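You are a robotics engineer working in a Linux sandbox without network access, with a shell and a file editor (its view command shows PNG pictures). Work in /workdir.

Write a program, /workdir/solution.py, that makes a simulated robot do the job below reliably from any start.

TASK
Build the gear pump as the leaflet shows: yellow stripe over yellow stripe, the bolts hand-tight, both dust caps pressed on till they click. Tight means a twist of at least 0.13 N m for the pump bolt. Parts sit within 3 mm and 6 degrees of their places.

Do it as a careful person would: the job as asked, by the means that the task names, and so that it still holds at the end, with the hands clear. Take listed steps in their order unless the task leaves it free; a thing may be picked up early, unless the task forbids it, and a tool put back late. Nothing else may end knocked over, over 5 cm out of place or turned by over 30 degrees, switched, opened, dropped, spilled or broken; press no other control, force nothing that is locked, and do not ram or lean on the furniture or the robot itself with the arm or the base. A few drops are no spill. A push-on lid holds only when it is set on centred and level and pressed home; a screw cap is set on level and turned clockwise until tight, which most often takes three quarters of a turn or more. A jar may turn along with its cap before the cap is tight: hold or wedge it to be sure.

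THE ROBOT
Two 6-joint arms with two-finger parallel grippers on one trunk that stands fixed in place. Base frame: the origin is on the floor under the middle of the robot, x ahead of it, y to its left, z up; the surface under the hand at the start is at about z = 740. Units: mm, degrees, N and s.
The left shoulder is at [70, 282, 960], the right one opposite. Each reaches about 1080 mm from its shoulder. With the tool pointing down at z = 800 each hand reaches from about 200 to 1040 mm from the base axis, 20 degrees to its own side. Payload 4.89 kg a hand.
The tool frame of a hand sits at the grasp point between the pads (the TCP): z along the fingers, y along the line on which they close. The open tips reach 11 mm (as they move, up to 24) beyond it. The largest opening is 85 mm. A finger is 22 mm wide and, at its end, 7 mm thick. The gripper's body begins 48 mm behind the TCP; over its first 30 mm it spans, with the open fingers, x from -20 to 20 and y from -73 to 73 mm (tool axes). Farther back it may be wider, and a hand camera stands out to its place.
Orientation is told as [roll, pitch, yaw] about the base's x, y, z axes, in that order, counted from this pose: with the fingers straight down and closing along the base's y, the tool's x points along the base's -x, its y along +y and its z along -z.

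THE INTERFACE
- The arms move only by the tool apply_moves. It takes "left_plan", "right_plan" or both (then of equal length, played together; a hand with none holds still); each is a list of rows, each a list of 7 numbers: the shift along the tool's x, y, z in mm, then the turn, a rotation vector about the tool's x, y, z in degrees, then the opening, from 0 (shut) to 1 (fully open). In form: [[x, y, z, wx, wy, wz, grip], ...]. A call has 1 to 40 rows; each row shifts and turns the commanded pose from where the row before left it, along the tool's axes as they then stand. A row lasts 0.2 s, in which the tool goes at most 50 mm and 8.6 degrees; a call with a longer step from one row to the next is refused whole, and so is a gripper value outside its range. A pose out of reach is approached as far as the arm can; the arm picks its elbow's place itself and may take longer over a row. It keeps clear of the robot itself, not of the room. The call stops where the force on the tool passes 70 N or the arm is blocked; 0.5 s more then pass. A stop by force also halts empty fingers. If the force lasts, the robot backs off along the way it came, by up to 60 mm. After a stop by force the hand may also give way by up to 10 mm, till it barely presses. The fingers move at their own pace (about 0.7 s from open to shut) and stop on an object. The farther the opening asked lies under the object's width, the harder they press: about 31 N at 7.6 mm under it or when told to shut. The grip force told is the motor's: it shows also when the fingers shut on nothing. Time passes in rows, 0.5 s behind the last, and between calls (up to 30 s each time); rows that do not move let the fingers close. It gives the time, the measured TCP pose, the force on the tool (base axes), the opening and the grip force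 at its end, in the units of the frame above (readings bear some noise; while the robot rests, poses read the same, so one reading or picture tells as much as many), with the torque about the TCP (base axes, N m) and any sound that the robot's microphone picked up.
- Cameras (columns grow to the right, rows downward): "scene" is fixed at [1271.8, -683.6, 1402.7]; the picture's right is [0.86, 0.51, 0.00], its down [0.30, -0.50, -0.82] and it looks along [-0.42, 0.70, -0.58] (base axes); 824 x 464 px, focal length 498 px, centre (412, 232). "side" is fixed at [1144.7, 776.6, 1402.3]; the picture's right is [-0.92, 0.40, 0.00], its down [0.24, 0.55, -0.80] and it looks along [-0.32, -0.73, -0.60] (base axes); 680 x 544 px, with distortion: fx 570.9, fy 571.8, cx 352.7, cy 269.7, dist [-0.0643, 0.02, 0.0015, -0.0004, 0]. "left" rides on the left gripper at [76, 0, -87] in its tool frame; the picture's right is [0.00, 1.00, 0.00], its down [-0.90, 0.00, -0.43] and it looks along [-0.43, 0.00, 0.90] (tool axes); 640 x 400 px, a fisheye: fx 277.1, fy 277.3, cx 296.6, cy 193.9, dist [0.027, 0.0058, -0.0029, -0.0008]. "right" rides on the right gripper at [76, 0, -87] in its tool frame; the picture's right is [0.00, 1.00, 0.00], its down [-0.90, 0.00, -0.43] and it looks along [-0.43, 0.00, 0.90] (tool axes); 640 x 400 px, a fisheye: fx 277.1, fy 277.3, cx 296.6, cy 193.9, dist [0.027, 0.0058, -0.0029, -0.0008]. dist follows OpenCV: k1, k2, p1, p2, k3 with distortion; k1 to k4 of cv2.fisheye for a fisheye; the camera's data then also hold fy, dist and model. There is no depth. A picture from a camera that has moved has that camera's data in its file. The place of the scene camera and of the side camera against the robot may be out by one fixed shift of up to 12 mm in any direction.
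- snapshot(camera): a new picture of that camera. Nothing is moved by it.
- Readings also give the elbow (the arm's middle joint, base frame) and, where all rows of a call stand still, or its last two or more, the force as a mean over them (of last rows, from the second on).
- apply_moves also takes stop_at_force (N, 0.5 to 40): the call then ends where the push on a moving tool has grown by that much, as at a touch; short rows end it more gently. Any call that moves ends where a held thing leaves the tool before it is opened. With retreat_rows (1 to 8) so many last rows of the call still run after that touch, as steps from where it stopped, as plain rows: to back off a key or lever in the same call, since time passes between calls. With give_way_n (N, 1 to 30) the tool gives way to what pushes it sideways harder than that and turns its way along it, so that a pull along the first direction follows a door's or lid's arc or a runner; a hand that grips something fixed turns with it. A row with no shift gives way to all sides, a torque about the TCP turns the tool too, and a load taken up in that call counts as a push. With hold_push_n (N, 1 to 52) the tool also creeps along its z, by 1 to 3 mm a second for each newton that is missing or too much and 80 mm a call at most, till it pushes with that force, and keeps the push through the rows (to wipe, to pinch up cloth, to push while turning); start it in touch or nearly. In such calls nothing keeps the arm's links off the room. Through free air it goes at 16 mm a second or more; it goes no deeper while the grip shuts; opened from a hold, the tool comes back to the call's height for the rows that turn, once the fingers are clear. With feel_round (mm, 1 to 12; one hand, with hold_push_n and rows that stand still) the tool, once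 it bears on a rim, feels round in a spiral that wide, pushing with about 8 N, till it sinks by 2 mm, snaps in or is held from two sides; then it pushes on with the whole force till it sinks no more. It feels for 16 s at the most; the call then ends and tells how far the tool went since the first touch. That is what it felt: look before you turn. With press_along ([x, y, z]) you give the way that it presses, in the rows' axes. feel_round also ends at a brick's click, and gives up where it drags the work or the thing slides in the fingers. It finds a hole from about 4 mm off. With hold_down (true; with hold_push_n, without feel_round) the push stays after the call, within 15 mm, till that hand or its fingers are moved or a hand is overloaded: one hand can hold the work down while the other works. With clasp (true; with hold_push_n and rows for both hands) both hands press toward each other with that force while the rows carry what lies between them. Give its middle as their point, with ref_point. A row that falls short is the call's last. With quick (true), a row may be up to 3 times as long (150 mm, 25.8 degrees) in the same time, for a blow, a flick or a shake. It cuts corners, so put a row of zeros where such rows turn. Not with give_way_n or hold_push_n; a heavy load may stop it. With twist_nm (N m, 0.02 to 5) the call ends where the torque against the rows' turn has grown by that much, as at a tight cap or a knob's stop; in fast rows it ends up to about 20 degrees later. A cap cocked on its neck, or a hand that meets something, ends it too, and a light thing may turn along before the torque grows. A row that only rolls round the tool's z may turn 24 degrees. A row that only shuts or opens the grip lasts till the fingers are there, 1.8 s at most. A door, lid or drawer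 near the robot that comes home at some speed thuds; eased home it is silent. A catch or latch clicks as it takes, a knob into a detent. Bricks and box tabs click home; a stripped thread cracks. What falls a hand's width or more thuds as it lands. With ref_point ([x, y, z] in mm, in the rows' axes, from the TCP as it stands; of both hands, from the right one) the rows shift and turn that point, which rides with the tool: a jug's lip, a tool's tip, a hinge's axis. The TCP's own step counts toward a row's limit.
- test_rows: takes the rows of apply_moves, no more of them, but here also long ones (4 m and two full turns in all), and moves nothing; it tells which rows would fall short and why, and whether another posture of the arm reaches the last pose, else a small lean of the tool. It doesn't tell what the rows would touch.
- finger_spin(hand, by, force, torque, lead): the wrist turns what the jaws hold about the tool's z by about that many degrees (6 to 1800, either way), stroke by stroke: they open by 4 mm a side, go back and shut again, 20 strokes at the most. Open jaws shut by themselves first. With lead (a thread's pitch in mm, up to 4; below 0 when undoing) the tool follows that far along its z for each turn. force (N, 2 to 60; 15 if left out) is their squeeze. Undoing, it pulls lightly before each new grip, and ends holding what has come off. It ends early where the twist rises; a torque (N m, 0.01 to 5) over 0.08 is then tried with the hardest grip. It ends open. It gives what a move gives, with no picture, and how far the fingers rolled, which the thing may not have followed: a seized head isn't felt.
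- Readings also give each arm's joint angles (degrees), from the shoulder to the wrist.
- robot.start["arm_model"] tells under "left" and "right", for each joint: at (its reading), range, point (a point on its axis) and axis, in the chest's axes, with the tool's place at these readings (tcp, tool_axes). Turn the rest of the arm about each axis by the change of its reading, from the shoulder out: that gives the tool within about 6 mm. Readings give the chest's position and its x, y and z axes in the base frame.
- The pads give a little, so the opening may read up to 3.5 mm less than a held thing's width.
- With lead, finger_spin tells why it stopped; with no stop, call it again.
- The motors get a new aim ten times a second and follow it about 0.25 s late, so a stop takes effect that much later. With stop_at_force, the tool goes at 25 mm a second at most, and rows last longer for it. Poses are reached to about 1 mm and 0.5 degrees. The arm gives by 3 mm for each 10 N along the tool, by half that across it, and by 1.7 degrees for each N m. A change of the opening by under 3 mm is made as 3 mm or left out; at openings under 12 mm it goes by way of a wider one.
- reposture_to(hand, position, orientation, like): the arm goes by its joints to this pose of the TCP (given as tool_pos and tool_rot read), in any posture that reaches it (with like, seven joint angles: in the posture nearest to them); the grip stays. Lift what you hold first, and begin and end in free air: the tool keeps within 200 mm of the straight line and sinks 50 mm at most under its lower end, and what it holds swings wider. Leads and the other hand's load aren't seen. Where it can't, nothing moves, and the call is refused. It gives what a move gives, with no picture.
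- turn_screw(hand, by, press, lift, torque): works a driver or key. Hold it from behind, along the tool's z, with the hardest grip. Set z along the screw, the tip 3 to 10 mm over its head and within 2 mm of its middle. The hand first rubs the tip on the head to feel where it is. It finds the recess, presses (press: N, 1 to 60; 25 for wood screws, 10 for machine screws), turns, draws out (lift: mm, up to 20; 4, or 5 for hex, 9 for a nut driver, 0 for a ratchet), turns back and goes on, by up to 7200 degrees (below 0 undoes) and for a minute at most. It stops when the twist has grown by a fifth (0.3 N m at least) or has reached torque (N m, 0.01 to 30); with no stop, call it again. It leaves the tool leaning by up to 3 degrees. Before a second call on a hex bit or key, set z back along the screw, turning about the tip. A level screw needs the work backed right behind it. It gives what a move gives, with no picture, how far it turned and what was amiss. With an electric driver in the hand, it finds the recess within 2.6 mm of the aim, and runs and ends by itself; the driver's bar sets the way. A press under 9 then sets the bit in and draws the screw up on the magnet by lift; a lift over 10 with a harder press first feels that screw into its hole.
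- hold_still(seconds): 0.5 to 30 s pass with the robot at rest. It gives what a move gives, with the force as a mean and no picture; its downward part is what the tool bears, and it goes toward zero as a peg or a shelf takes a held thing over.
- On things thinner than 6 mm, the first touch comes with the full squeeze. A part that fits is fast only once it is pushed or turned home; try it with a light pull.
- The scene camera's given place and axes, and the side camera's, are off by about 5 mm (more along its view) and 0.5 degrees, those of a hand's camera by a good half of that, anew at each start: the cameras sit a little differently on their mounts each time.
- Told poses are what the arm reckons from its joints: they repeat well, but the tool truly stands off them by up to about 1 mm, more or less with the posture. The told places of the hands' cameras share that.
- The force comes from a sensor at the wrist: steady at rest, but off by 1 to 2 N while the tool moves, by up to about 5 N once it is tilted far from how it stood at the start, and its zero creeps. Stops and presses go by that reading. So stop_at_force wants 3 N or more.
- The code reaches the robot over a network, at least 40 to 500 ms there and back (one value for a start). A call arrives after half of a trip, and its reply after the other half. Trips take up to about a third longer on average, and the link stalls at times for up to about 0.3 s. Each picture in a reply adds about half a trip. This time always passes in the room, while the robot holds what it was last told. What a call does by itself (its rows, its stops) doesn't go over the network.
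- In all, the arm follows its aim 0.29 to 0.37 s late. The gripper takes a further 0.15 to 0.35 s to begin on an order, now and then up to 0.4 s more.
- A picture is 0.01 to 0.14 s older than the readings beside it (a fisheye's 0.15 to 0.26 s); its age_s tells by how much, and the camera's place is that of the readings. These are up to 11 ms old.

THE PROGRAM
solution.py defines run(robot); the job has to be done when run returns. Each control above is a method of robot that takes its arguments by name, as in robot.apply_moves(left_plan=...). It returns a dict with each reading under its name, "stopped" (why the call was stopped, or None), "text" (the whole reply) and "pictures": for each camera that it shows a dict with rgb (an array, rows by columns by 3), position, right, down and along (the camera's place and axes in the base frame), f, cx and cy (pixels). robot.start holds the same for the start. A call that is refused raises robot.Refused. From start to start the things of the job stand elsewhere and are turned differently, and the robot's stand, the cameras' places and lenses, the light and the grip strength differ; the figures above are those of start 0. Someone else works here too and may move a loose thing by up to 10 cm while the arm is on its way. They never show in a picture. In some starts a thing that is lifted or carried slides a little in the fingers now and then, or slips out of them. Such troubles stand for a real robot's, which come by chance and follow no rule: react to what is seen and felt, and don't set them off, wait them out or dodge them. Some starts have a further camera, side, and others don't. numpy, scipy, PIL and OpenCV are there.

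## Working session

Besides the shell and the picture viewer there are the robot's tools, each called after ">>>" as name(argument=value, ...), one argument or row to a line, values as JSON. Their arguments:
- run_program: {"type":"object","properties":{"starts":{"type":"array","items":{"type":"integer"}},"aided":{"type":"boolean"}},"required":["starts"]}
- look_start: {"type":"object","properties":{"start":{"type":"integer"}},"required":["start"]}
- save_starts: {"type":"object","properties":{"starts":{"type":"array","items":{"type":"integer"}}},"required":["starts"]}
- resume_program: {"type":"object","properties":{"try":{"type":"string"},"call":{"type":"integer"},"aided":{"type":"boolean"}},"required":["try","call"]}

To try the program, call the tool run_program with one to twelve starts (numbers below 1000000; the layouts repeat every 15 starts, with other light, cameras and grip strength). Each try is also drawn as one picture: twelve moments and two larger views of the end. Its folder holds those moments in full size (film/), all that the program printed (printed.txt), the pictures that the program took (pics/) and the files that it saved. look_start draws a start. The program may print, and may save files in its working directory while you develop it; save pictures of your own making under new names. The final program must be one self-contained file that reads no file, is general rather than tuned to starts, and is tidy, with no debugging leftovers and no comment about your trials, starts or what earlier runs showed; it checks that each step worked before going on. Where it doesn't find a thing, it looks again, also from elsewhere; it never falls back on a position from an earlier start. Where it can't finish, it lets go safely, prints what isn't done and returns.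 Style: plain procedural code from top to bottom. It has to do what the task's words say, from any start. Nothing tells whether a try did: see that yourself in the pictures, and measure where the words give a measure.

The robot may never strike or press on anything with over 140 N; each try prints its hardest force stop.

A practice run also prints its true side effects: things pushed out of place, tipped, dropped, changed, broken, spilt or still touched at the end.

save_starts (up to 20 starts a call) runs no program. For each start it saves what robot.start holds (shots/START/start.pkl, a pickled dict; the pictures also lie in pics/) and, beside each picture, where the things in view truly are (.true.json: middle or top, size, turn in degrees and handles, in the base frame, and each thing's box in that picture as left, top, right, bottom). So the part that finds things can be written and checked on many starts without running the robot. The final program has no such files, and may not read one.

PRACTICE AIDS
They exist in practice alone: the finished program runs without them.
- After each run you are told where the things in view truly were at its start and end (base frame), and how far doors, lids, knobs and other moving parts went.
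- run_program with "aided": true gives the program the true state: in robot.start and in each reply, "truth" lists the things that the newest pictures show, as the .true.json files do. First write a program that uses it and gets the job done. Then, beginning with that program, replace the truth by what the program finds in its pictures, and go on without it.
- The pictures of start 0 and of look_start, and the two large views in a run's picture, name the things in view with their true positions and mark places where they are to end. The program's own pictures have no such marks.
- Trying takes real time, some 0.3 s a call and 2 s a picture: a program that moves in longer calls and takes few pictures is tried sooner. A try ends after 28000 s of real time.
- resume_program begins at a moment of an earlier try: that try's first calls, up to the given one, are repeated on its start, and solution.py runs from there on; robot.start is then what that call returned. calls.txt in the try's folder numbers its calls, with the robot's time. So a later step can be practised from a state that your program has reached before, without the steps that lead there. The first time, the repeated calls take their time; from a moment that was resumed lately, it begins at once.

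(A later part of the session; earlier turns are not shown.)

```bash
cd /workdir; for r in 119 120 121 122 123 124 125 126 127 128 129 130; do echo == $r; grep -v guess runs/044_start$r/log.txt | sed -n '/INJECT/,$p' | grep "INJECT\|found\|TROUBLE\|plan \(cover\|hous\|wear\)\|leant" | grep -v "stopped on its way" | sed -e 's/INJECT.*pump/INJECT/' -e 's/axis \[[^]]*\]//' | cut -c1-150; done
```

```text
== 119
 235    541    INJECT [ -6.02  -2.67 116.64]
 256    576    found wear plate upright 740.0 [ 936.37 -163.11  744.  ]  merit 0.63 share 0.95 False true [ 937. -163.  744.] tilt 180
 256    576   plan wear plate [ 936.37 -163.11  744.  ] upright fit right tilt 20 cost 1.5  [859.82   0.13 801.69]
 326    733   plan housing [940.22 151.64 751.  ] upright fit left tilt 20 cost 1.9  [859.69   0.32 809.52]
 340    766    INJECT [  0.47   0.4  126.57]
 361    805    found housing upright 740.0 [995.86   5.36 751.  ]  merit 0.81 share 0.97 False true [996.   5. 751.] tilt 180
 361    805   plan housing [995.86   5.36 751.  ] upright fetch left tilt 30 cost 7.8 upright [620. 200. 740.]
 378    854   plan housing [620. 200. 751.] upright fit left tilt 20 cost 1.4  [859.69   0.32 809.52]
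 433    966    found bushing lying 740.0 [710.33 148.51 750.  ]  merit 0.37 share 0.68 False true [711. 149. 750.] tilt 90
 494   1106   plan cover [994.49 290.32 761.  ] upright fetch left tilt 28 cost 3.6 upright [795. 450. 740.]
 511   1153   plan cover [795. 450. 761.] upright fit left tilt 20 cost 1.1  [859.69   0.32 832.22]
 524   1186    INJECT [ 16.78  -9.33 134.08]
 546   1247    found cover upside down 740.0 [1027.01  128.2   761.8 ]  merit 0.54 share 0.96 False true [1027.  128.  762.] tilt 165
 546   1247   plan cover [1027.01  128.2   761.8 ] upside down sweep left tilt 25 cost 9.9  [  0.31 120.     0.  ]
 573   1339    found cover upside down 740.0 [1064.24  180.02  761.15]  merit 0.60 share 0.91 False true [1064.  180.  761.] tilt 180
 573   1339   plan cover [1064.24  180.02  761.15] upside down fetch left tilt 41 cost 12.5 on end [870. 436. 794.]
 609   1441    found cover on end 740.0 [870.82 457.21 794.02]  merit 0.44 share 0.67 False true [870. 457. 794.] tilt 90
 609   1441   plan cover [870.82 457.21 794.02] on end fetch left tilt 36 cost 5.2 upright [870. 450. 740.]
 644   1522    found cover upright 740.0 [869.46 450.47 761.  ]  merit 0.36 share 0.79 False true [870. 450. 761.]
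 644   1522   plan cover [869.46 450.47 761.  ] upright fit left tilt 20 cost 1.2  [859.69   0.32 832.22]
 671   1586   TROUBLE dev stop @ build>do_step>checkpoint
== 120
 209    433    INJECT [ -0.62  -0.06 113.62]
 230    467    found wear plate upright 802.0 [860.1    1.13 805.91]  merit 0.47 share 0.95 True true [861.   0. 806.]
 280    577   plan housing [949.65 173.23 751.  ] upright fit left tilt 28 cost 1.9  [860.12   1.27 810.52]
 294    610    INJECT [ -0.12   0.09 127.68]
 315    645    found housing upright 810.0 [860.19   1.26 821.52]  merit 0.67 share 0.96 True true [860.   0. 821.]
 363    753   plan cover [939.11 343.4  761.  ] upright fit left tilt 20 cost 1.6  [860.12   1.27 833.22]
 377    788    INJECT [  8.86  -4.02 130.58]
 398    826    found cover upright 740.0 [968.62  73.11 761.  ]  merit 0.46 share 0.84 False true [968.  72. 761.]
 398    826   plan cover [968.62  73.11 761.  ] upright fetch left tilt 33 cost 5.7 upright [645. 450. 740.]
 414    890   plan cover [645. 450. 761.] upright fit left tilt 20 cost 1.1  [860.12   1.27 833.22]
 441    946   TROUBLE dev stop @ build>do_step>checkpoint
== 121
 351    863    INJECT [ -0.58  -0.33 114.41]
 372    904    found wear plate upright 805.9774998583243 [863.36  -9.83 829.83]  merit 0.68 share 0.97 False true [862.  -8. 829.] tilt 24
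 372    904   plan wear plate [863.36  -9.83 829.83] upright fit left tilt 44 cost 1.7  [859.94   0.   801.65]
 448   1084   plan housing [992.92 214.33 751.  ] upright fetch left tilt 30 cost 6.9 upright [720.   0. 740.]
 465   1126   plan housing [720.   0. 751.] upright fit right tilt 20 cost 1.6  [861.48  -1.23 810.82]
 480   1159    INJECT [  1.79  68.84 103.36]
 501   1201    found housing upright 740.7222354610058 [771.3   -1.52 755.66]  merit 0.72 share 0.99 False true [770.   0. 755.] tilt 8
 501   1201   plan housing [771.3   -1.52 755.66] upright fit right tilt 22 cost 3.0  [861.48  -1.23 810.82]
 577   1390   plan cover [963.28 398.09 761.  ] upright fit left tilt 0 cost 2.7  [859.94   0.   832.35]
 590   1419    INJECT [ 26.81  -4.24 132.45]
 611   1466    found cover on edge 740.0 [857.95 187.37 769.12]  merit 0.30 share 0.73 False true [858. 188. 769.] tilt 90
 611   1466   plan cover [857.95 187.37 769.12] on edge fetch left tilt 36 cost 12.8 on end [932.12 257.   794.  ]
 646   1565    found cover on end 740.0 [914.89 246.14 794.06]  merit 0.50 share 0.76 False true [915. 246. 794.] tilt 90
 646   1565   plan cover [914.89 246.14 794.06] on end fetch left tilt 36 cost 5.4 upright [895. 175. 740.]
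 653   1593   plan cover [927.71 253.22 794.  ] on end fetch left tilt 36 cost 10.1 on end [920. 361. 794.]
 660   1610   plan cover [914.79 245.79 794.  ] on end fetch left tilt 36 cost 5.4 upright [895. 175. 740.]
 667   1628   plan cover [927.45 253.55 794.  ] on end fetch left tilt 36 cost 10.1 on end [920. 361. 794.]
 683   1664   plan cover [920. 382. 794.] on end fetch left tilt 56 cost 5.7 upright [920. 450. 740.]
 690   1683   plan cover [920.23 367.35 794.  ] on end fetch left tilt 36 cost 5.7 upright [895. 175. 740.]
 725   1753    found cover upright 740.0 [894.62 174.35 761.  ]  merit 0.34 share 0.80 False true [895. 174. 761.]
 725   1753   plan cover [894.62 174.35 761.  ] upright fit left tilt 10 cost 1.5  [859.94   0.   832.35]
 755   1821   TROUBLE dev stop @ build>do_step>checkpoint
== 122
 247    523    INJECT [ -4.51  -4.14 116.24]
 268    557    found wear plate upright 740.0 [692.3    2.33 744.  ]  merit 0.72 share 0.84 False true [694.   2. 744.] tilt 180
 268    557   plan wear plate [692.3    2.33 744.  ] upright fit left tilt 20 cost 1.4  [838.85 -99.75 800.96]
 347    747   plan housing [ 683.84 -244.62  751.  ] upright fit right tilt 20 cost 1.4  [ 839.96 -100.58  808.76]
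 361    774    INJECT [ -0.7  -32.98 134.62]
 382    806    found housing upright 740.0 [ 695.48 -105.85  751.  ]  merit 0.59 share 0.77 False true [ 696. -105.  751.]
 382    806   plan housing [ 695.48 -105.85  751.  ] upright fit right tilt 20 cost 1.4  [ 839.96 -100.58  808.76]
 449    950   plan cover [1007.21 -453.77  761.  ] upright fit right tilt 28 cost 1.5  [ 839.96 -100.58  831.46]
 462    982    INJECT [ 14.23  22.2  139.51]
 483   1017    found cover upright 740.0 [994.79 -10.62 761.  ]  merit 0.36 share 0.72 False true [995.  -9. 761.]
 483   1017   plan cover [994.79 -10.62 761.  ] upright fetch right tilt 44 cost 5.5 upright [ 670. -325.  740.]
 499   1062   plan cover [ 670. -325.  761.] upright fit right tilt 20 cost 0.9  [ 839.96 -100.58  831.46]
 526   1119   TROUBLE dev stop @ build>do_step>checkpoint
== 123
 390   1050    INJECT [-19.57   5.3  121.78]
 411   1095    found wear plate upright 740.0 [963.73  28.19 748.91]  merit 0.46 share 0.96 False true [964.  28. 748.] tilt 4
 411   1095   plan wear plate [963.73  28.19 748.91] upright fit left tilt 25 cost 3.4  [860.57 100.53 801.41]
 494   1284    found drive gear lying 740.0 [930.56 -92.91 756.06]  merit 0.37 share 0.71 False true [930. -93. 756.] tilt 78
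 494   1284   TROUBLE the fingers missed the drive gear @ place_part>move_part>fit>pick
 530   1363    found drive gear lying 740.0 [ 743.04 -325.55  758.  ]  merit 0.20 share 0.49 False true [ 746. -325.  757.] tilt 90
 615   1625   TROUBLE the drive gear does not go in @ place_part>move_part>fit
 641   1697    found drive gear lying 740.0 [ 745.83 -332.24  757.12]  merit 0.28 share 0.56 False true [ 745. -331.  756.] tilt 85
 674   1800   plan housing [1035.42  165.81  751.  ] upright fetch left tilt 36 cost 7.8 upright [845. 450. 740.]
 690   1841   plan housing [845. 450. 751.] upright fit left tilt 10 cost 1.4  [860.57 100.53 809.41]
 703   1871    INJECT [ 23.2  -12.52 134.87]
 724   1912    found housing upright 740.0 [1000.41  124.3   751.  ]  merit 0.71 share 0.92 False true [997. 121. 761.] tilt 175
 724   1912   plan housing [1000.41  124.3   751.  ] upright fetch left tilt 30 cost 9.0 upright [845. 450. 740.]
 741   1959   plan housing [845. 450. 751.] upright fit left tilt 10 cost 1.9  [860.57 100.53 809.41]
 820   2155   plan cover [971.02 505.94 761.  ] upright fit left tilt 10 cost 1.7  [860.57 100.53 832.11]
 833   2192    INJECT [ 16.81 -10.9  133.98]
 854   2247    found cover upside down 741.8967001155421 [996.25 281.23 761.06]  merit 0.51 share 0.90 False true [996. 281. 761.] tilt 180
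 854   2247   plan cover [996.25 281.23 761.06] upside down fetch left tilt 46 cost 12.4 on end [920. 436. 794.]
 889   2353    found cover on end 740.0 [920.29 458.22 794.1 ]  merit 0.45 share 0.70 False true [920. 458. 794.] tilt 90
 889   2353   plan cover [920.29 458.22 794.1 ] on end fetch left tilt 36 cost 6.0 upright [920. 325. 740.]
 924   2444    found cover upright 740.0 [920.45 324.19 761.  ]  merit 0.41 share 0.80 False true [920. 324. 761.]
 924   2444   plan cover [920.45 324.19 761.  ] upright fit left tilt 20 cost 1.1  [860.57 100.53 832.11]
 951   2510   TROUBLE dev stop @ build>do_step>checkpoint
== 124
 207    387    INJECT [ -4.87  -5.96 115.17]
 228    418    found wear plate upright 740.0 [692.25 110.91 744.  ]  merit 0.83 share 0.95 False true [692. 110. 744.] tilt 180
 228    418   plan wear plate [692.25 110.91 744.  ] upright fit left tilt 20 cost 1.1  [840.77   0.48 802.01]
 299    559   plan housing [ 738.93 -196.67  751.  ] upright fit left tilt 10 cost 1.7  [840.77   0.48 810.01]
 312    587    INJECT [ -0.12  -0.83 127.28]
 333    618    found housing upright 810.0 [841.06  -0.02 821.02]  merit 0.67 share 0.97 True true [840.  -1. 821.]
 383    727   plan cover [1061.73 -323.51  761.  ] upright fetch right tilt 33 cost 5.6 upright [ 620. -225.  740.]
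 400    771   plan cover [ 620. -225.  761.] upright fit right tilt 20 cost 1.1  [839.54   0.03 832.46]
 413    796    INJECT [ 23.86 -32.55 136.  ]
 434    830    found cover upright 740.0 [752.09  -7.95 761.  ]  merit 0.47 share 0.86 False true [753.  -8. 761.]
 434    830   plan cover [752.09  -7.95 761.  ] upright fit right tilt 55 cost 5.2  [839.54   0.03 832.46]
 463    891   TROUBLE dev stop @ build>do_step>checkpoint
== 125
 257    515    INJECT [ -0.36  -0.95 113.79]
 278    553    found wear plate upright 819.0840509201871 [840.43 102.19 834.06]  merit 0.78 share 0.96 False true [840. 102. 834.] tilt 12
 278    553   plan wear plate [840.43 102.19 834.06] upright fit left tilt 22 cost 1.1  [840.23  99.83 802.24]
 289    580   TROUBLE the hand is caught @ place_part>move_part>fit>pick>draw_back
 290    582   TROUBLE the hand is caught @ recover>draw_back
 291    584   TROUBLE the hand is caught @ recover>draw_back
 313    624    found wear plate upright 818.8678310475755 [840.29 102.29 834.11]  merit 0.78 share 0.97 False true [840. 103. 834.] tilt 12
 313    624   plan wear plate [840.29 102.29 834.11] upright fit left tilt 2 cost 1.2  [840.23  99.83 802.24]
 324    651   TROUBLE the hand is caught @ place_part>move_part>fit>pick>draw_back
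 325    652   TROUBLE the hand is caught @ recover>draw_back
 326    654   TROUBLE the hand is caught @ recover>draw_back
 348    694    found wear plate upright 818.2960043808341 [840.24 102.4  833.76]  merit 0.78 share 0.97 False true [840. 103. 834.] tilt 12
 348    694   TROUBLE too many attempts at the wear plate @ build>do_step>do_step
== 126
 236    501    INJECT [-10.23  -9.36 118.84]
 258    537    found wear plate upright 740.0 [1009.38  -66.56  744.  ]  merit 0.73 share 0.98 False true [1010.  -66.  744.] tilt 180
 258    537   plan wear plate [1009.38  -66.56  744.  ] upright fetch right tilt 45 cost 7.8 upright [ 670. -400.  740.]
 274    581   plan wear plate [ 670. -400.  744.] upright fit right tilt 20 cost 1.2  [859.83  -0.39 801.83]
 344    725   plan housing [ 960.84 -144.8   751.  ] upright fit right tilt 28 cost 1.8  [859.83  -0.39 809.83]
 347    734   plan housing [ 950.77 -170.22  751.  ] upright fit right tilt 20 cost 2.2  [859.83  -0.39 809.83]
 360    763    INJECT [  0.35   0.23 127.37]
 381    804    found housing upright 818.7713297701299 [858.79  -2.94 837.85]  merit 0.74 share 0.97 False true [859.  -3. 838.] tilt 8
 381    804   plan housing [858.79  -2.94 837.85] upright fit right tilt 28 cost 2.0  [859.83  -0.39 809.83]
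 453    960   plan cover [865.24 384.41 761.  ] upright fit left tilt 20 cost 1.4  [860.31   0.94 832.59]
 467    992    INJECT [ 32.11   1.17 132.8 ]
 488   1033    found cover upside down 740.0 [945.24 209.66 761.87]  merit 0.52 share 0.91 False true [945. 209. 762.] tilt 165
 488   1033   plan cover [945.24 209.66 761.87] upside down fetch left tilt 21 cost 11.8 on end [870. 436. 794.]
 523   1118    found cover on end 740.0 [870.38 457.83 794.11]  merit 0.51 share 0.73 False true [870. 457. 794.] tilt 90
 523   1118   plan cover [870.38 457.83 794.11] on end fetch left tilt 36 cost 5.2 upright [870. 450. 740.]
 558   1194    found cover upright 740.0 [870.02 450.65 761.  ]  merit 0.44 share 0.84 False true [870. 450. 761.]
 558   1194   plan cover [870.02 450.65 761.  ] upright fit left tilt 20 cost 1.2  [860.31   0.94 832.59]
 597   1275   TROUBLE dev stop @ build>do_step>checkpoint
== 127
 208    414    INJECT [-14.89  -7.72 120.62]
 229    451    found wear plate upright 740.0 [ 958.46 -151.46  748.67]  merit 0.66 share 0.97 False true [ 958. -151.  749.] tilt 4
 232    472   plan wear plate [ 958.46 -151.46  748.67] upright fit right tilt 17 cost 2.4  [ 859.98 -100.1   801.63]
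 320    630    found drive gear lying 740.0 [ 893.47 -243.3   758.  ]  merit 0.30 share 0.60 False true [ 894. -243.  758.] tilt 90
 320    630   TROUBLE the fingers missed the drive gear @ place_part>move_part>fit>pick
 349    699   plan housing [982.66   2.5  751.  ] upright fit left tilt 36 cost 2.5  [861.03 -99.41 810.37]
 364    730    INJECT [ -0.16  -0.72 127.12]
 386    782    found housing upright 821.5603854260081 [ 861.06 -102.99  842.23]  merit 0.77 share 0.98 False true [ 860. -104.  842.] tilt 10
 386    782   plan housing [ 861.06 -102.99  842.23] upright fit right tilt 30 cost 1.9  [ 859.98 -100.1   809.63]
 459    933   plan cover [904.   193.94 761.  ] upright fetch left tilt 20 cost 3.2 upright [620. 250. 740.]
 477    975   plan cover [620. 250. 761.] upright fit right tilt 20 cost 1.3  [ 859.98 -100.1   832.33]
 491   1007    INJECT [ 17.52  23.04 131.98]
 512   1051    found cover upside down 740.0 [ 664.98 -159.81  761.86]  merit 0.45 share 0.92 False true [ 665. -160.  762.] tilt 165
 512   1051   plan cover [ 664.98 -159.81  761.86] upside down fetch left tilt 21 cost 12.1 on end [695. 336. 794.]
 548   1147    found cover on end 740.5689220215106 [695.42 357.31 794.65]  merit 0.41 share 0.75 False true [695. 356. 794.] tilt 90
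 548   1147   plan cover [695.42 357.31 794.65] on end fetch left tilt 36 cost 5.1 upright [620. 250. 740.]
 583   1226    found cover upright 740.0 [620.3  249.52 761.  ]  merit 0.36 share 0.82 False true [620. 249. 761.]
 583   1226   plan cover [620.3  249.52 761.  ] upright fit right tilt 0 cost 1.5  [ 859.98 -100.1   832.33]
 612   1291   TROUBLE dev stop @ build>do_step>checkpoint
== 128
 251    644    INJECT [ -0.73   0.06 113.61]
 272    690    found wear plate upright 841.1086430531494 [ 862.1  -100.71  845.74]  merit 0.63 share 0.95 False true [ 861. -102.  844.] tilt 1
 272    690   plan wear plate [ 862.1  -100.71  845.74] upright fit right tilt 20 cost 1.2  [860.91 -98.94 803.26]
 340    854   plan housing [ 620. -450.  751.] upright fit right tilt 10 cost 1.6  [860.91 -98.94 811.26]
 353    887    INJECT [ -0.02  -0.03 127.63]
 374    931    found housing upright 823.434997354279 [863.78 -98.61 840.44]  merit 0.78 share 0.98 False true [ 863. -100.  839.] tilt 11
 374    931   plan housing [863.78 -98.61 840.44] upright fit right tilt 31 cost 2.1  [860.91 -98.94 811.26]
 441   1090   plan cover [806.43 302.63 761.  ] upright fit left tilt 28 cost 2.1  [860.14 -99.85 832.87]
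 455   1129    INJECT [  0.62   0.54 127.01]
 476   1184    found cover upside down 740.0 [1035.1     5.01  761.93]  merit 0.56 share 0.86 False true [1035.    5.  762.] tilt 165
 476   1184   plan cover [1035.1     5.01  761.93] upside down slide_leaflet left tilt 15 cost 8.4  [ -1.45 -31.97  -0.  ]
 486   1233   plan cover [1035.1     5.01  761.93] upside down fetch left tilt 41 cost 13.3 on end [695. 389. 794.]
 521   1328    found cover on end 740.0 [697.48 366.54 794.16]  merit 0.47 share 0.73 False true [697. 366. 794.] tilt 90
 521   1328   plan cover [697.48 366.54 794.16] on end fetch left tilt 56 cost 5.4 upright [620. 275. 740.]
 556   1422    found cover upright 740.0 [619.91 274.81 761.  ]  merit 0.47 share 0.84 False true [620. 275. 761.]
 556   1422   plan cover [619.91 274.81 761.  ] upright fit right tilt 20 cost 1.3  [860.91 -98.94 833.96]
 585   1499   TROUBLE dev stop @ build>do_step>checkpoint
== 129
 247    566    INJECT [  0.07   0.18 114.05]
 268    612    found wear plate upright 740.4409950619744 [702.73 -14.38 751.58]  merit 0.61 share 0.97 False true [703. -15. 751.] tilt 8
 268    612   plan wear plate [702.73 -14.38 751.58] upright fit right tilt 28 cost 1.9  [859.83  50.65 802.25]
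 338    809   plan housing [986.26 205.06 751.  ] upright fit left tilt 28 cost 2.2  [860.28  50.09 809.84]
 352    845    INJECT [  3.35 -14.65 132.14]
 373    893    found housing upright 740.0 [1044.92   76.39  751.  ]  merit 0.80 share 0.97 False true [986. 206. 770.]
 373    893   plan housing [1044.92   76.39  751.  ] upright slide_leaflet right tilt 15 cost 16.9  [-0.71 31.99 -0.  ]
 384    945   plan housing [1044.92   76.39  751.  ] upright drag right tilt 44 cost 8.5  [-55.   -95.26   0.  ]
 410   1027    found housing upright 740.0 [989.05 -16.66 751.  ]  merit 0.83 share 0.97 False true [989. -17. 751.] tilt 180
 410   1027   plan housing [989.05 -16.66 751.  ] upright fetch right tilt 30 cost 7.0 upright [ 620. -350.  740.]
 426   1074   plan housing [ 620. -350.  751.] upright fit right tilt 28 cost 1.5  [859.83  50.65 810.25]
 511   1277    found bushing upright 740.0 [ 916.84 -186.81  750.  ]  merit 0.35 share 0.87 False true [ 917. -188.  750.]
 511   1277   TROUBLE the fingers missed the bushing @ place_part>move_part>fit>pick
 536   1341   plan cover [868.01 247.13 761.  ] upright fit left tilt 10 cost 1.3  [860.28  50.09 832.54]
 549   1372    INJECT [  0.06   0.88 126.76]
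 570   1426    found cover upside down 740.0 [1007.98  110.78  761.06]  merit 0.56 share 0.89 False true [1008.  110.  761.] tilt 180
 570   1426   plan cover [1007.98  110.78  761.06] upside down sweep left tilt 40 cost 11.5  [-20.03 -34.62   0.  ]
 597   1522    found cover upside down 740.0 [1006.15   87.83  761.16]  merit 0.52 share 0.87 False true [1006.   87.  761.] tilt 180
 597   1522   plan cover [1006.15   87.83  761.16] upside down fetch left tilt 36 cost 13.2 on end [870. 436. 794.]
 632   1616    found cover on end 740.4535355386537 [869.89 456.26 794.55]  merit 0.44 share 0.69 False true [870. 456. 794.] tilt 90
 632   1616   plan cover [869.89 456.26 794.55] on end fetch left tilt 36 cost 5.6 upright [870. 450. 740.]
 667   1701    found cover upright 740.0 [870.17 450.88 761.  ]  merit 0.38 share 0.78 False true [870. 451. 761.]
 667   1701   plan cover [870.17 450.88 761.  ] upright fit left tilt 20 cost 1.1  [860.28  50.09 832.54]
 694   1770   TROUBLE dev stop @ build>do_step>checkpoint
== 130
 207    413    INJECT [ -0.85   1.34 113.09]
 228    452    found wear plate upright 838.058926830239 [839.   102.59 842.55]  merit 0.78 share 0.95 False true [840. 103. 844.]
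 228    452   plan wear plate [839.   102.59 842.55] upright fit left tilt 10 cost 1.2  [838.94  99.7  800.95]
 297    599   plan housing [650.39 -36.87 751.  ] upright fit left tilt 20 cost 1.3  [838.94  99.7  808.95]
 310    625    INJECT [  5.98 -20.38 133.24]
 331    658    found housing upright 740.0 [693.2 107.  751. ]  merit 0.66 share 0.80 False true [651. -37. 770.]
 331    658   plan housing [693.2 107.  751. ] upright fit left tilt 20 cost 1.3  [838.94  99.7  808.95]
 401    818   plan cover [ 774.22 -218.52  761.  ] upright fit left tilt 20 cost 1.5  [838.94  99.7  831.65]
 414    847    INJECT [  4.23  -7.24 130.23]
 435    890    found cover upside down 740.0 [631.88  40.94 761.79]  merit 0.47 share 0.85 False true [633.  41. 762.] tilt 165
 435    890   plan cover [631.88  40.94 761.79] upside down fetch left tilt 21 cost 9.7 on end [620. 336. 794.]
 470    976    found cover on end 740.0 [619.87 356.52 794.11]  merit 0.42 share 0.63 False true [621. 357. 794.] tilt 90
 470    976   plan cover [619.87 356.52 794.11] on end fetch left tilt 37 cost 4.9 upright [620. 225. 740.]
 505   1054    found cover upright 740.0 [619.25 224.29 761.  ]  merit 0.45 share 0.73 False true [621. 224. 761.]
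 505   1054   plan cover [619.25 224.29 761.  ] upright fit left tilt 10 cost 1.0  [838.94  99.7  831.65]
 532   1112   TROUBLE dev stop @ build>do_step>checkpoint
```

```bash
cd /workdir; awk '$1>=646 && $1<=700' runs/044_start121/log.txt | grep -v "^ *646.*guess" | cut -c1-150 | head -50; echo; awk '$1>=460 && $1<=494' runs/044_start123/log.txt | grep -v "^ *\(48[0-9]\|49[0-4]\).*guess" | cut -c1-170 | tail -12;  echo; awk '$1>=285 && $1<=300' runs/044_start127/log.txt | cut -c1-170 | tail -14; echo; awk '$1>=478 && $1<=492' runs/044_start129/log.txt | cut -c1-170 | tail -14; echo;  awk '$1>=278 && $1<=292' runs/044_start125/log.txt | grep -v guess | cut -c1-170
```

```text
 646   1565    found cover on end 740.0 [914.89 246.14 794.06] axis [-0.87 -0.5  -0.  ] merit 0.50 share 0.76 False true [915. 246. 794.] tilt 90
 646   1565   plan cover [914.89 246.14 794.06] on end fetch left tilt 36 cost 5.4 upright [895. 175. 740.]
 649   1584       guess cover on end 740.0 [915.4 246.5 794.1] -150 ev 0.60 share 0.78
 649   1584       guess cover on end 740.0 [927.7 253.2 794. ] 29 ev 0.65 share 0.82
 649   1584    close in 55.0 on end [915.44 246.49 794.06] moved 0.7 0.3 true [915. 246. 794.] tilt 90
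 652   1590       guess cover on end 740.0 [915.6 246.6 794.1] -150 ev 0.38 share 0.84
 652   1590       guess cover on end 740.0 [927.7 253.2 794. ] 29 ev 0.43 share 0.93
 652   1590    close in 22 on end [927.71 253.22 794.  ] moved 27.4 179.1 true [915. 246. 794.] tilt 90
 653   1593   plan cover [927.71 253.22 794.  ] on end fetch left tilt 36 cost 10.1 on end [920. 361. 794.]
 656   1602       guess cover on end 740.0 [927.6 251.9 794. ] 31 ev 0.70 share 0.62
 656   1602       guess cover on end 740.0 [927.5 252.1 794. ] 31 ev 0.70 share 0.60
 656   1602    close in 55.0 on end [927.6  251.88 794.  ] moved 2.2 2.5 true [915. 246. 794.] tilt 90
 659   1607       guess cover on end 740.0 [927.5 251.6 794. ] 30 ev 0.71 share 0.49
 659   1607       guess cover on end 740.0 [914.8 245.8 794. ] -150 ev 0.70 share 0.88
 659   1607    close in 22 on end [914.79 245.79 794.  ] moved 27.1 179.2 true [915. 246. 794.] tilt 90
 660   1610   plan cover [914.79 245.79 794.  ] on end fetch left tilt 36 cost 5.4 upright [895. 175. 740.]
 663   1619       guess cover on end 740.0 [915.5 246.6 794. ] -150 ev 0.63 share 0.81
 663   1619       guess cover on end 740.0 [927.8 253.3 794. ] 29 ev 0.67 share 0.88
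 663   1619    close in 55.0 on end [915.53 246.61 794.  ] moved 1.1 0.1 true [915. 246. 794.] tilt 90
 666   1624       guess cover on end 740.0 [915.4 246.9 794. ] -150 ev 0.44 share 0.81
 666   1624       guess cover on end 740.0 [927.5 253.6 794. ] 29 ev 0.48 share 0.93
 666   1624    close in 22 on end [927.45 253.55 794.  ] moved 27.2 179.6 true [915. 246. 794.] tilt 90
 667   1628   plan cover [927.45 253.55 794.  ] on end fetch left tilt 36 cost 10.1 on end [920. 361. 794.]
 670   1636       guess cover on end 740.0 [927.5 252.2 794. ] 31 ev 0.70 share 0.63
 670   1636       guess cover on end 740.0 [927.4 252.4 794. ] 31 ev 0.71 share 0.65
 670   1636    close in 55.0 on end [927.49 252.16 794.  ] moved 2.1 2.0 true [915. 246. 794.] tilt 90
 673   1641       guess cover on end 740.0 [927.5 251.6 794. ] 30 ev 0.71 share 0.49
 673   1641       guess cover on end 740.0 [926.2 253.7 794. ] 30 ev 0.72 share 0.51
 673   1641    close in 22 on end [927.46 251.56 794.  ] moved 2.2 0.6 true [915. 246. 794.] tilt 90
 675   1646    gripped 58.0 [-0.8 -0.6  0.4]
 677   1648    fit gripped [0.21 0.05 0.16] share 0.35
 677   1648    slip [0.2  0.25 0.51] [ 0.34 -0.    0.22]
 681   1659    felt left -0.2 force [-0.2  0.6  2.3] moment [ 0.   -0.13 -0.04] off [ 0.2  -0.91] stopped in row 16 (left hand): the force on the tool
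 683   1664   plan cover [920. 382. 794.] on end fetch left tilt 56 cost 5.7 upright [920. 450. 740.]
 686   1674       guess cover on end 740.0 [919.7 381.4 794. ] 90 ev 0.74 share 0.66
 686   1674       guess cover on end 740.0 [919.7 381.3 794. ] 90 ev 0.74 share 0.66
 686   1674    close in 55.0 on end [919.75 381.36 794.  ] moved 0.7 0.1 true [920. 367. 794.] tilt 90
 689   1680       guess cover on end 740.0 [919.8 381.2 794. ] 91 ev 0.73 share 0.46
 689   1680       guess cover on end 740.0 [920.2 367.3 794. ] -89 ev 0.75 share 0.81
 689   1680    close in 22 on end [920.23 367.35 794.  ] moved 27.3 179.2 true [920. 367. 794.] tilt 90
 690   1683   plan cover [920.23 367.35 794.  ] on end fetch left tilt 36 cost 5.7 upright [895. 175. 740.]
 693   1691       guess cover on end 740.0 [919.9 368.3 794. ] -89 ev 0.48 share 0.82
 693   1691       guess cover on end 740.0 [920.  382.4 794. ] 90 ev 0.53 share 0.82
 693   1691       guess cover on end 740.0 [942.1 418.3 794. ] 89 ev 0.42 share 0.24
 693   1691       guess cover on end 740.0 [926.4 418.4 794. ] 90 ev 0.40 share 0.44
 693   1691    close in 55.0 on end [919.94 368.33 794.  ] moved 1.0 0.1 true [920. 367. 794.] tilt 90
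 696   1696       guess cover on end 740.0 [919.9 368.5 794. ] -89 ev 0.21 share 0.84
 696   1696    close in 22 on end [919.95 368.46 794.  ] moved 1.1 0.1 true [920. 367. 794.] tilt 90
 698   1702    gripped 58.0 [-0.2 -1.6  0.8]
 700   1703    fit gripped [-0.13  0.43  0.09] share 0.81

 465   1230       guess drive gear upright 740.0 [ 935.2 -106.6  790. ] 0 ev 0.33 share 0.71
 465   1230    close in 55.0 upright [ 935.15 -106.59  790.  ] moved 12.1 0.0 true [930. -93. 756.] tilt 78
 465   1230   plan drive gear [ 935.15 -106.59  790.  ] upright fit right tilt 36 cost 1.2  [859.94  84.72 753.79]
 468   1234       guess drive gear upright 740.0 [ 934.7 -109.7  790. ] 0 ev 0.32 share 0.66
 468   1234       guess drive gear upright 740.0 [ 941.4 -108.2  790. ] -0 ev 0.34 share 0.59
 468   1234    close in 55.0 upright [ 934.72 -109.7   790.  ] moved 3.1 0.0 true [930. -93. 756.] tilt 78
 471   1239       guess drive gear upright 740.0 [ 934.1 -107.6  790. ] -0 ev 0.30 share 0.59
 471   1239       guess drive gear upright 740.0 [ 935.5 -106.2  790. ] 0 ev 0.32 share 0.72
 471   1239    close in 22 upright [ 935.51 -106.23  790.  ] moved 0.5 0.0 true [930. -93. 756.] tilt 78
 473   1244    gripped 0.0 [ 0.2 -0.7 -1.4]
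 494   1284    found drive gear lying 740.0 [930.56 -92.91 756.06] axis [ 0.69 -0.69  0.21] merit 0.37 share 0.71 False true [930. -93. 756.] tilt 78
 494   1284   TROUBLE the fingers missed the drive gear @ place_part>move_part>fit>pick

 291    584       guess drive gear upright 740.0 [ 904.1 -248.6  790. ] -0 ev 0.31 share 0.74
 291    584       guess drive gear upright 740.0 [ 957.1 -244.4  790. ] -0 ev 0.19 share 0.56
 291    584    close in 55.0 upright [ 904.07 -248.65  790.  ] moved 14.6 0.0 true [ 894. -243.  758.] tilt 90
 291    584   plan drive gear [ 904.07 -248.65  790.  ] upright fit right tilt 20 cost 0.8  [ 859.99 -115.6   753.63]
 294    588       guess drive gear upright 740.0 [ 904.8 -248.8  790. ] 0 ev 0.20 share 0.69
 294    588       guess drive gear upright 740.0 [ 895.3 -250.3  790. ] 0 ev 0.36 share 0.66
 294    588       guess drive gear upright 740.0 [ 951.9 -242.1  790. ] 0 ev 0.21 share 0.50
 294    588       guess drive gear upright 740.0 [ 948.2 -267.9  790. ] 0 ev 0.18 share 0.72
 294    588    close in 55.0 upright [ 904.81 -248.82  790.  ] moved 0.8 0.0 true [ 894. -243.  758.] tilt 90
 297    592       guess drive gear upright 740.0 [ 903.6 -249.   790. ] -0 ev 0.21 share 0.64
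 297    592       guess drive gear upright 740.0 [ 901.1 -243.1  790. ] -0 ev 0.25 share 0.67
 297    592       guess drive gear upright 740.0 [ 899.6 -251.8  790. ] -0 ev 0.26 share 0.68
 297    592    close in 22 upright [ 899.63 -251.82  790.  ] moved 5.5 0.0 true [ 894. -243.  758.] tilt 90
 299    596    gripped 0.0 [-0.4  0.5  0. ]

 481   1218    touch right over -0.3
 482   1220 STEP 9 bushing cpu 148
 482   1220   plan bushing [ 907.59 -102.32  750.  ] upright fit right tilt 28 cost 2.0  [859.8   66.15 832.25]
 485   1227       guess bushing upright 740.0 [ 907.5 -101.9  750. ] 0 ev 0.66 share 1.00
 485   1227       guess bushing upright 740.0 [ 907.5 -101.9  750. ] 0 ev 0.65 share 1.00
 485   1227    close in 55.0 upright [ 907.52 -101.92  750.  ] moved 0.4 0.0 true [ 908. -103.  750.]
 488   1232    close in 22 upright [ 907.52 -101.92  750.  ] moved 0.4 0.0 true [ 917. -188.  750.]
 490   1237    gripped 0.0 [0.2 1.9 0.1]

 278    553    found wear plate upright 819.0840509201871 [840.43 102.19 834.06] axis [0.01 0.2  0.98] merit 0.78 share 0.96 False true [840. 102. 834.] tilt 12
 278    553   plan wear plate [840.43 102.19 834.06] upright fit left tilt 22 cost 1.1  [840.23  99.83 802.24]
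 281    569    close in 55.0 upright [840.54 102.19 834.06] moved 0.1 0.1 true [840. 102. 834.] tilt 12
 284    573    close in 22 upright [840.58 102.23 834.06] moved 0.2 0.2 true [840. 102. 834.] tilt 12
 286    578    gripped 58.0 [ 0.7 -0.1  0.7]
 288    579    fit gripped [0.04 0.68 0.02] share 0.87
 288    579    slip [0.6  0.26 0.03] [-0.07 -0.02  0.4 ]
 289    580   TROUBLE the hand is caught @ place_part>move_part>fit>pick>draw_back
 290    582   TROUBLE the hand is caught @ recover>draw_back
 291    584   TROUBLE the hand is caught @ recover>draw_back
```

```bash
cd /workdir && cat dev.json && wc -l src/*.py
```

```text
{"inject": {"all": 0, "wear plate": 1, "housing": 1, "cover": 1}, "near": 70, "stop": 11}
    24 src/00_head.py
    83 src/05_kit.py
   170 src/10_geometry.py
   177 src/15_arm.py
   179 src/20_motion.py
   166 src/30_camera.py
   117 src/35_finding.py
   398 src/40_survey.py
   405 src/50_grips.py
   353 src/60_handling.py
   181 src/70_run.py
  2253 total
```

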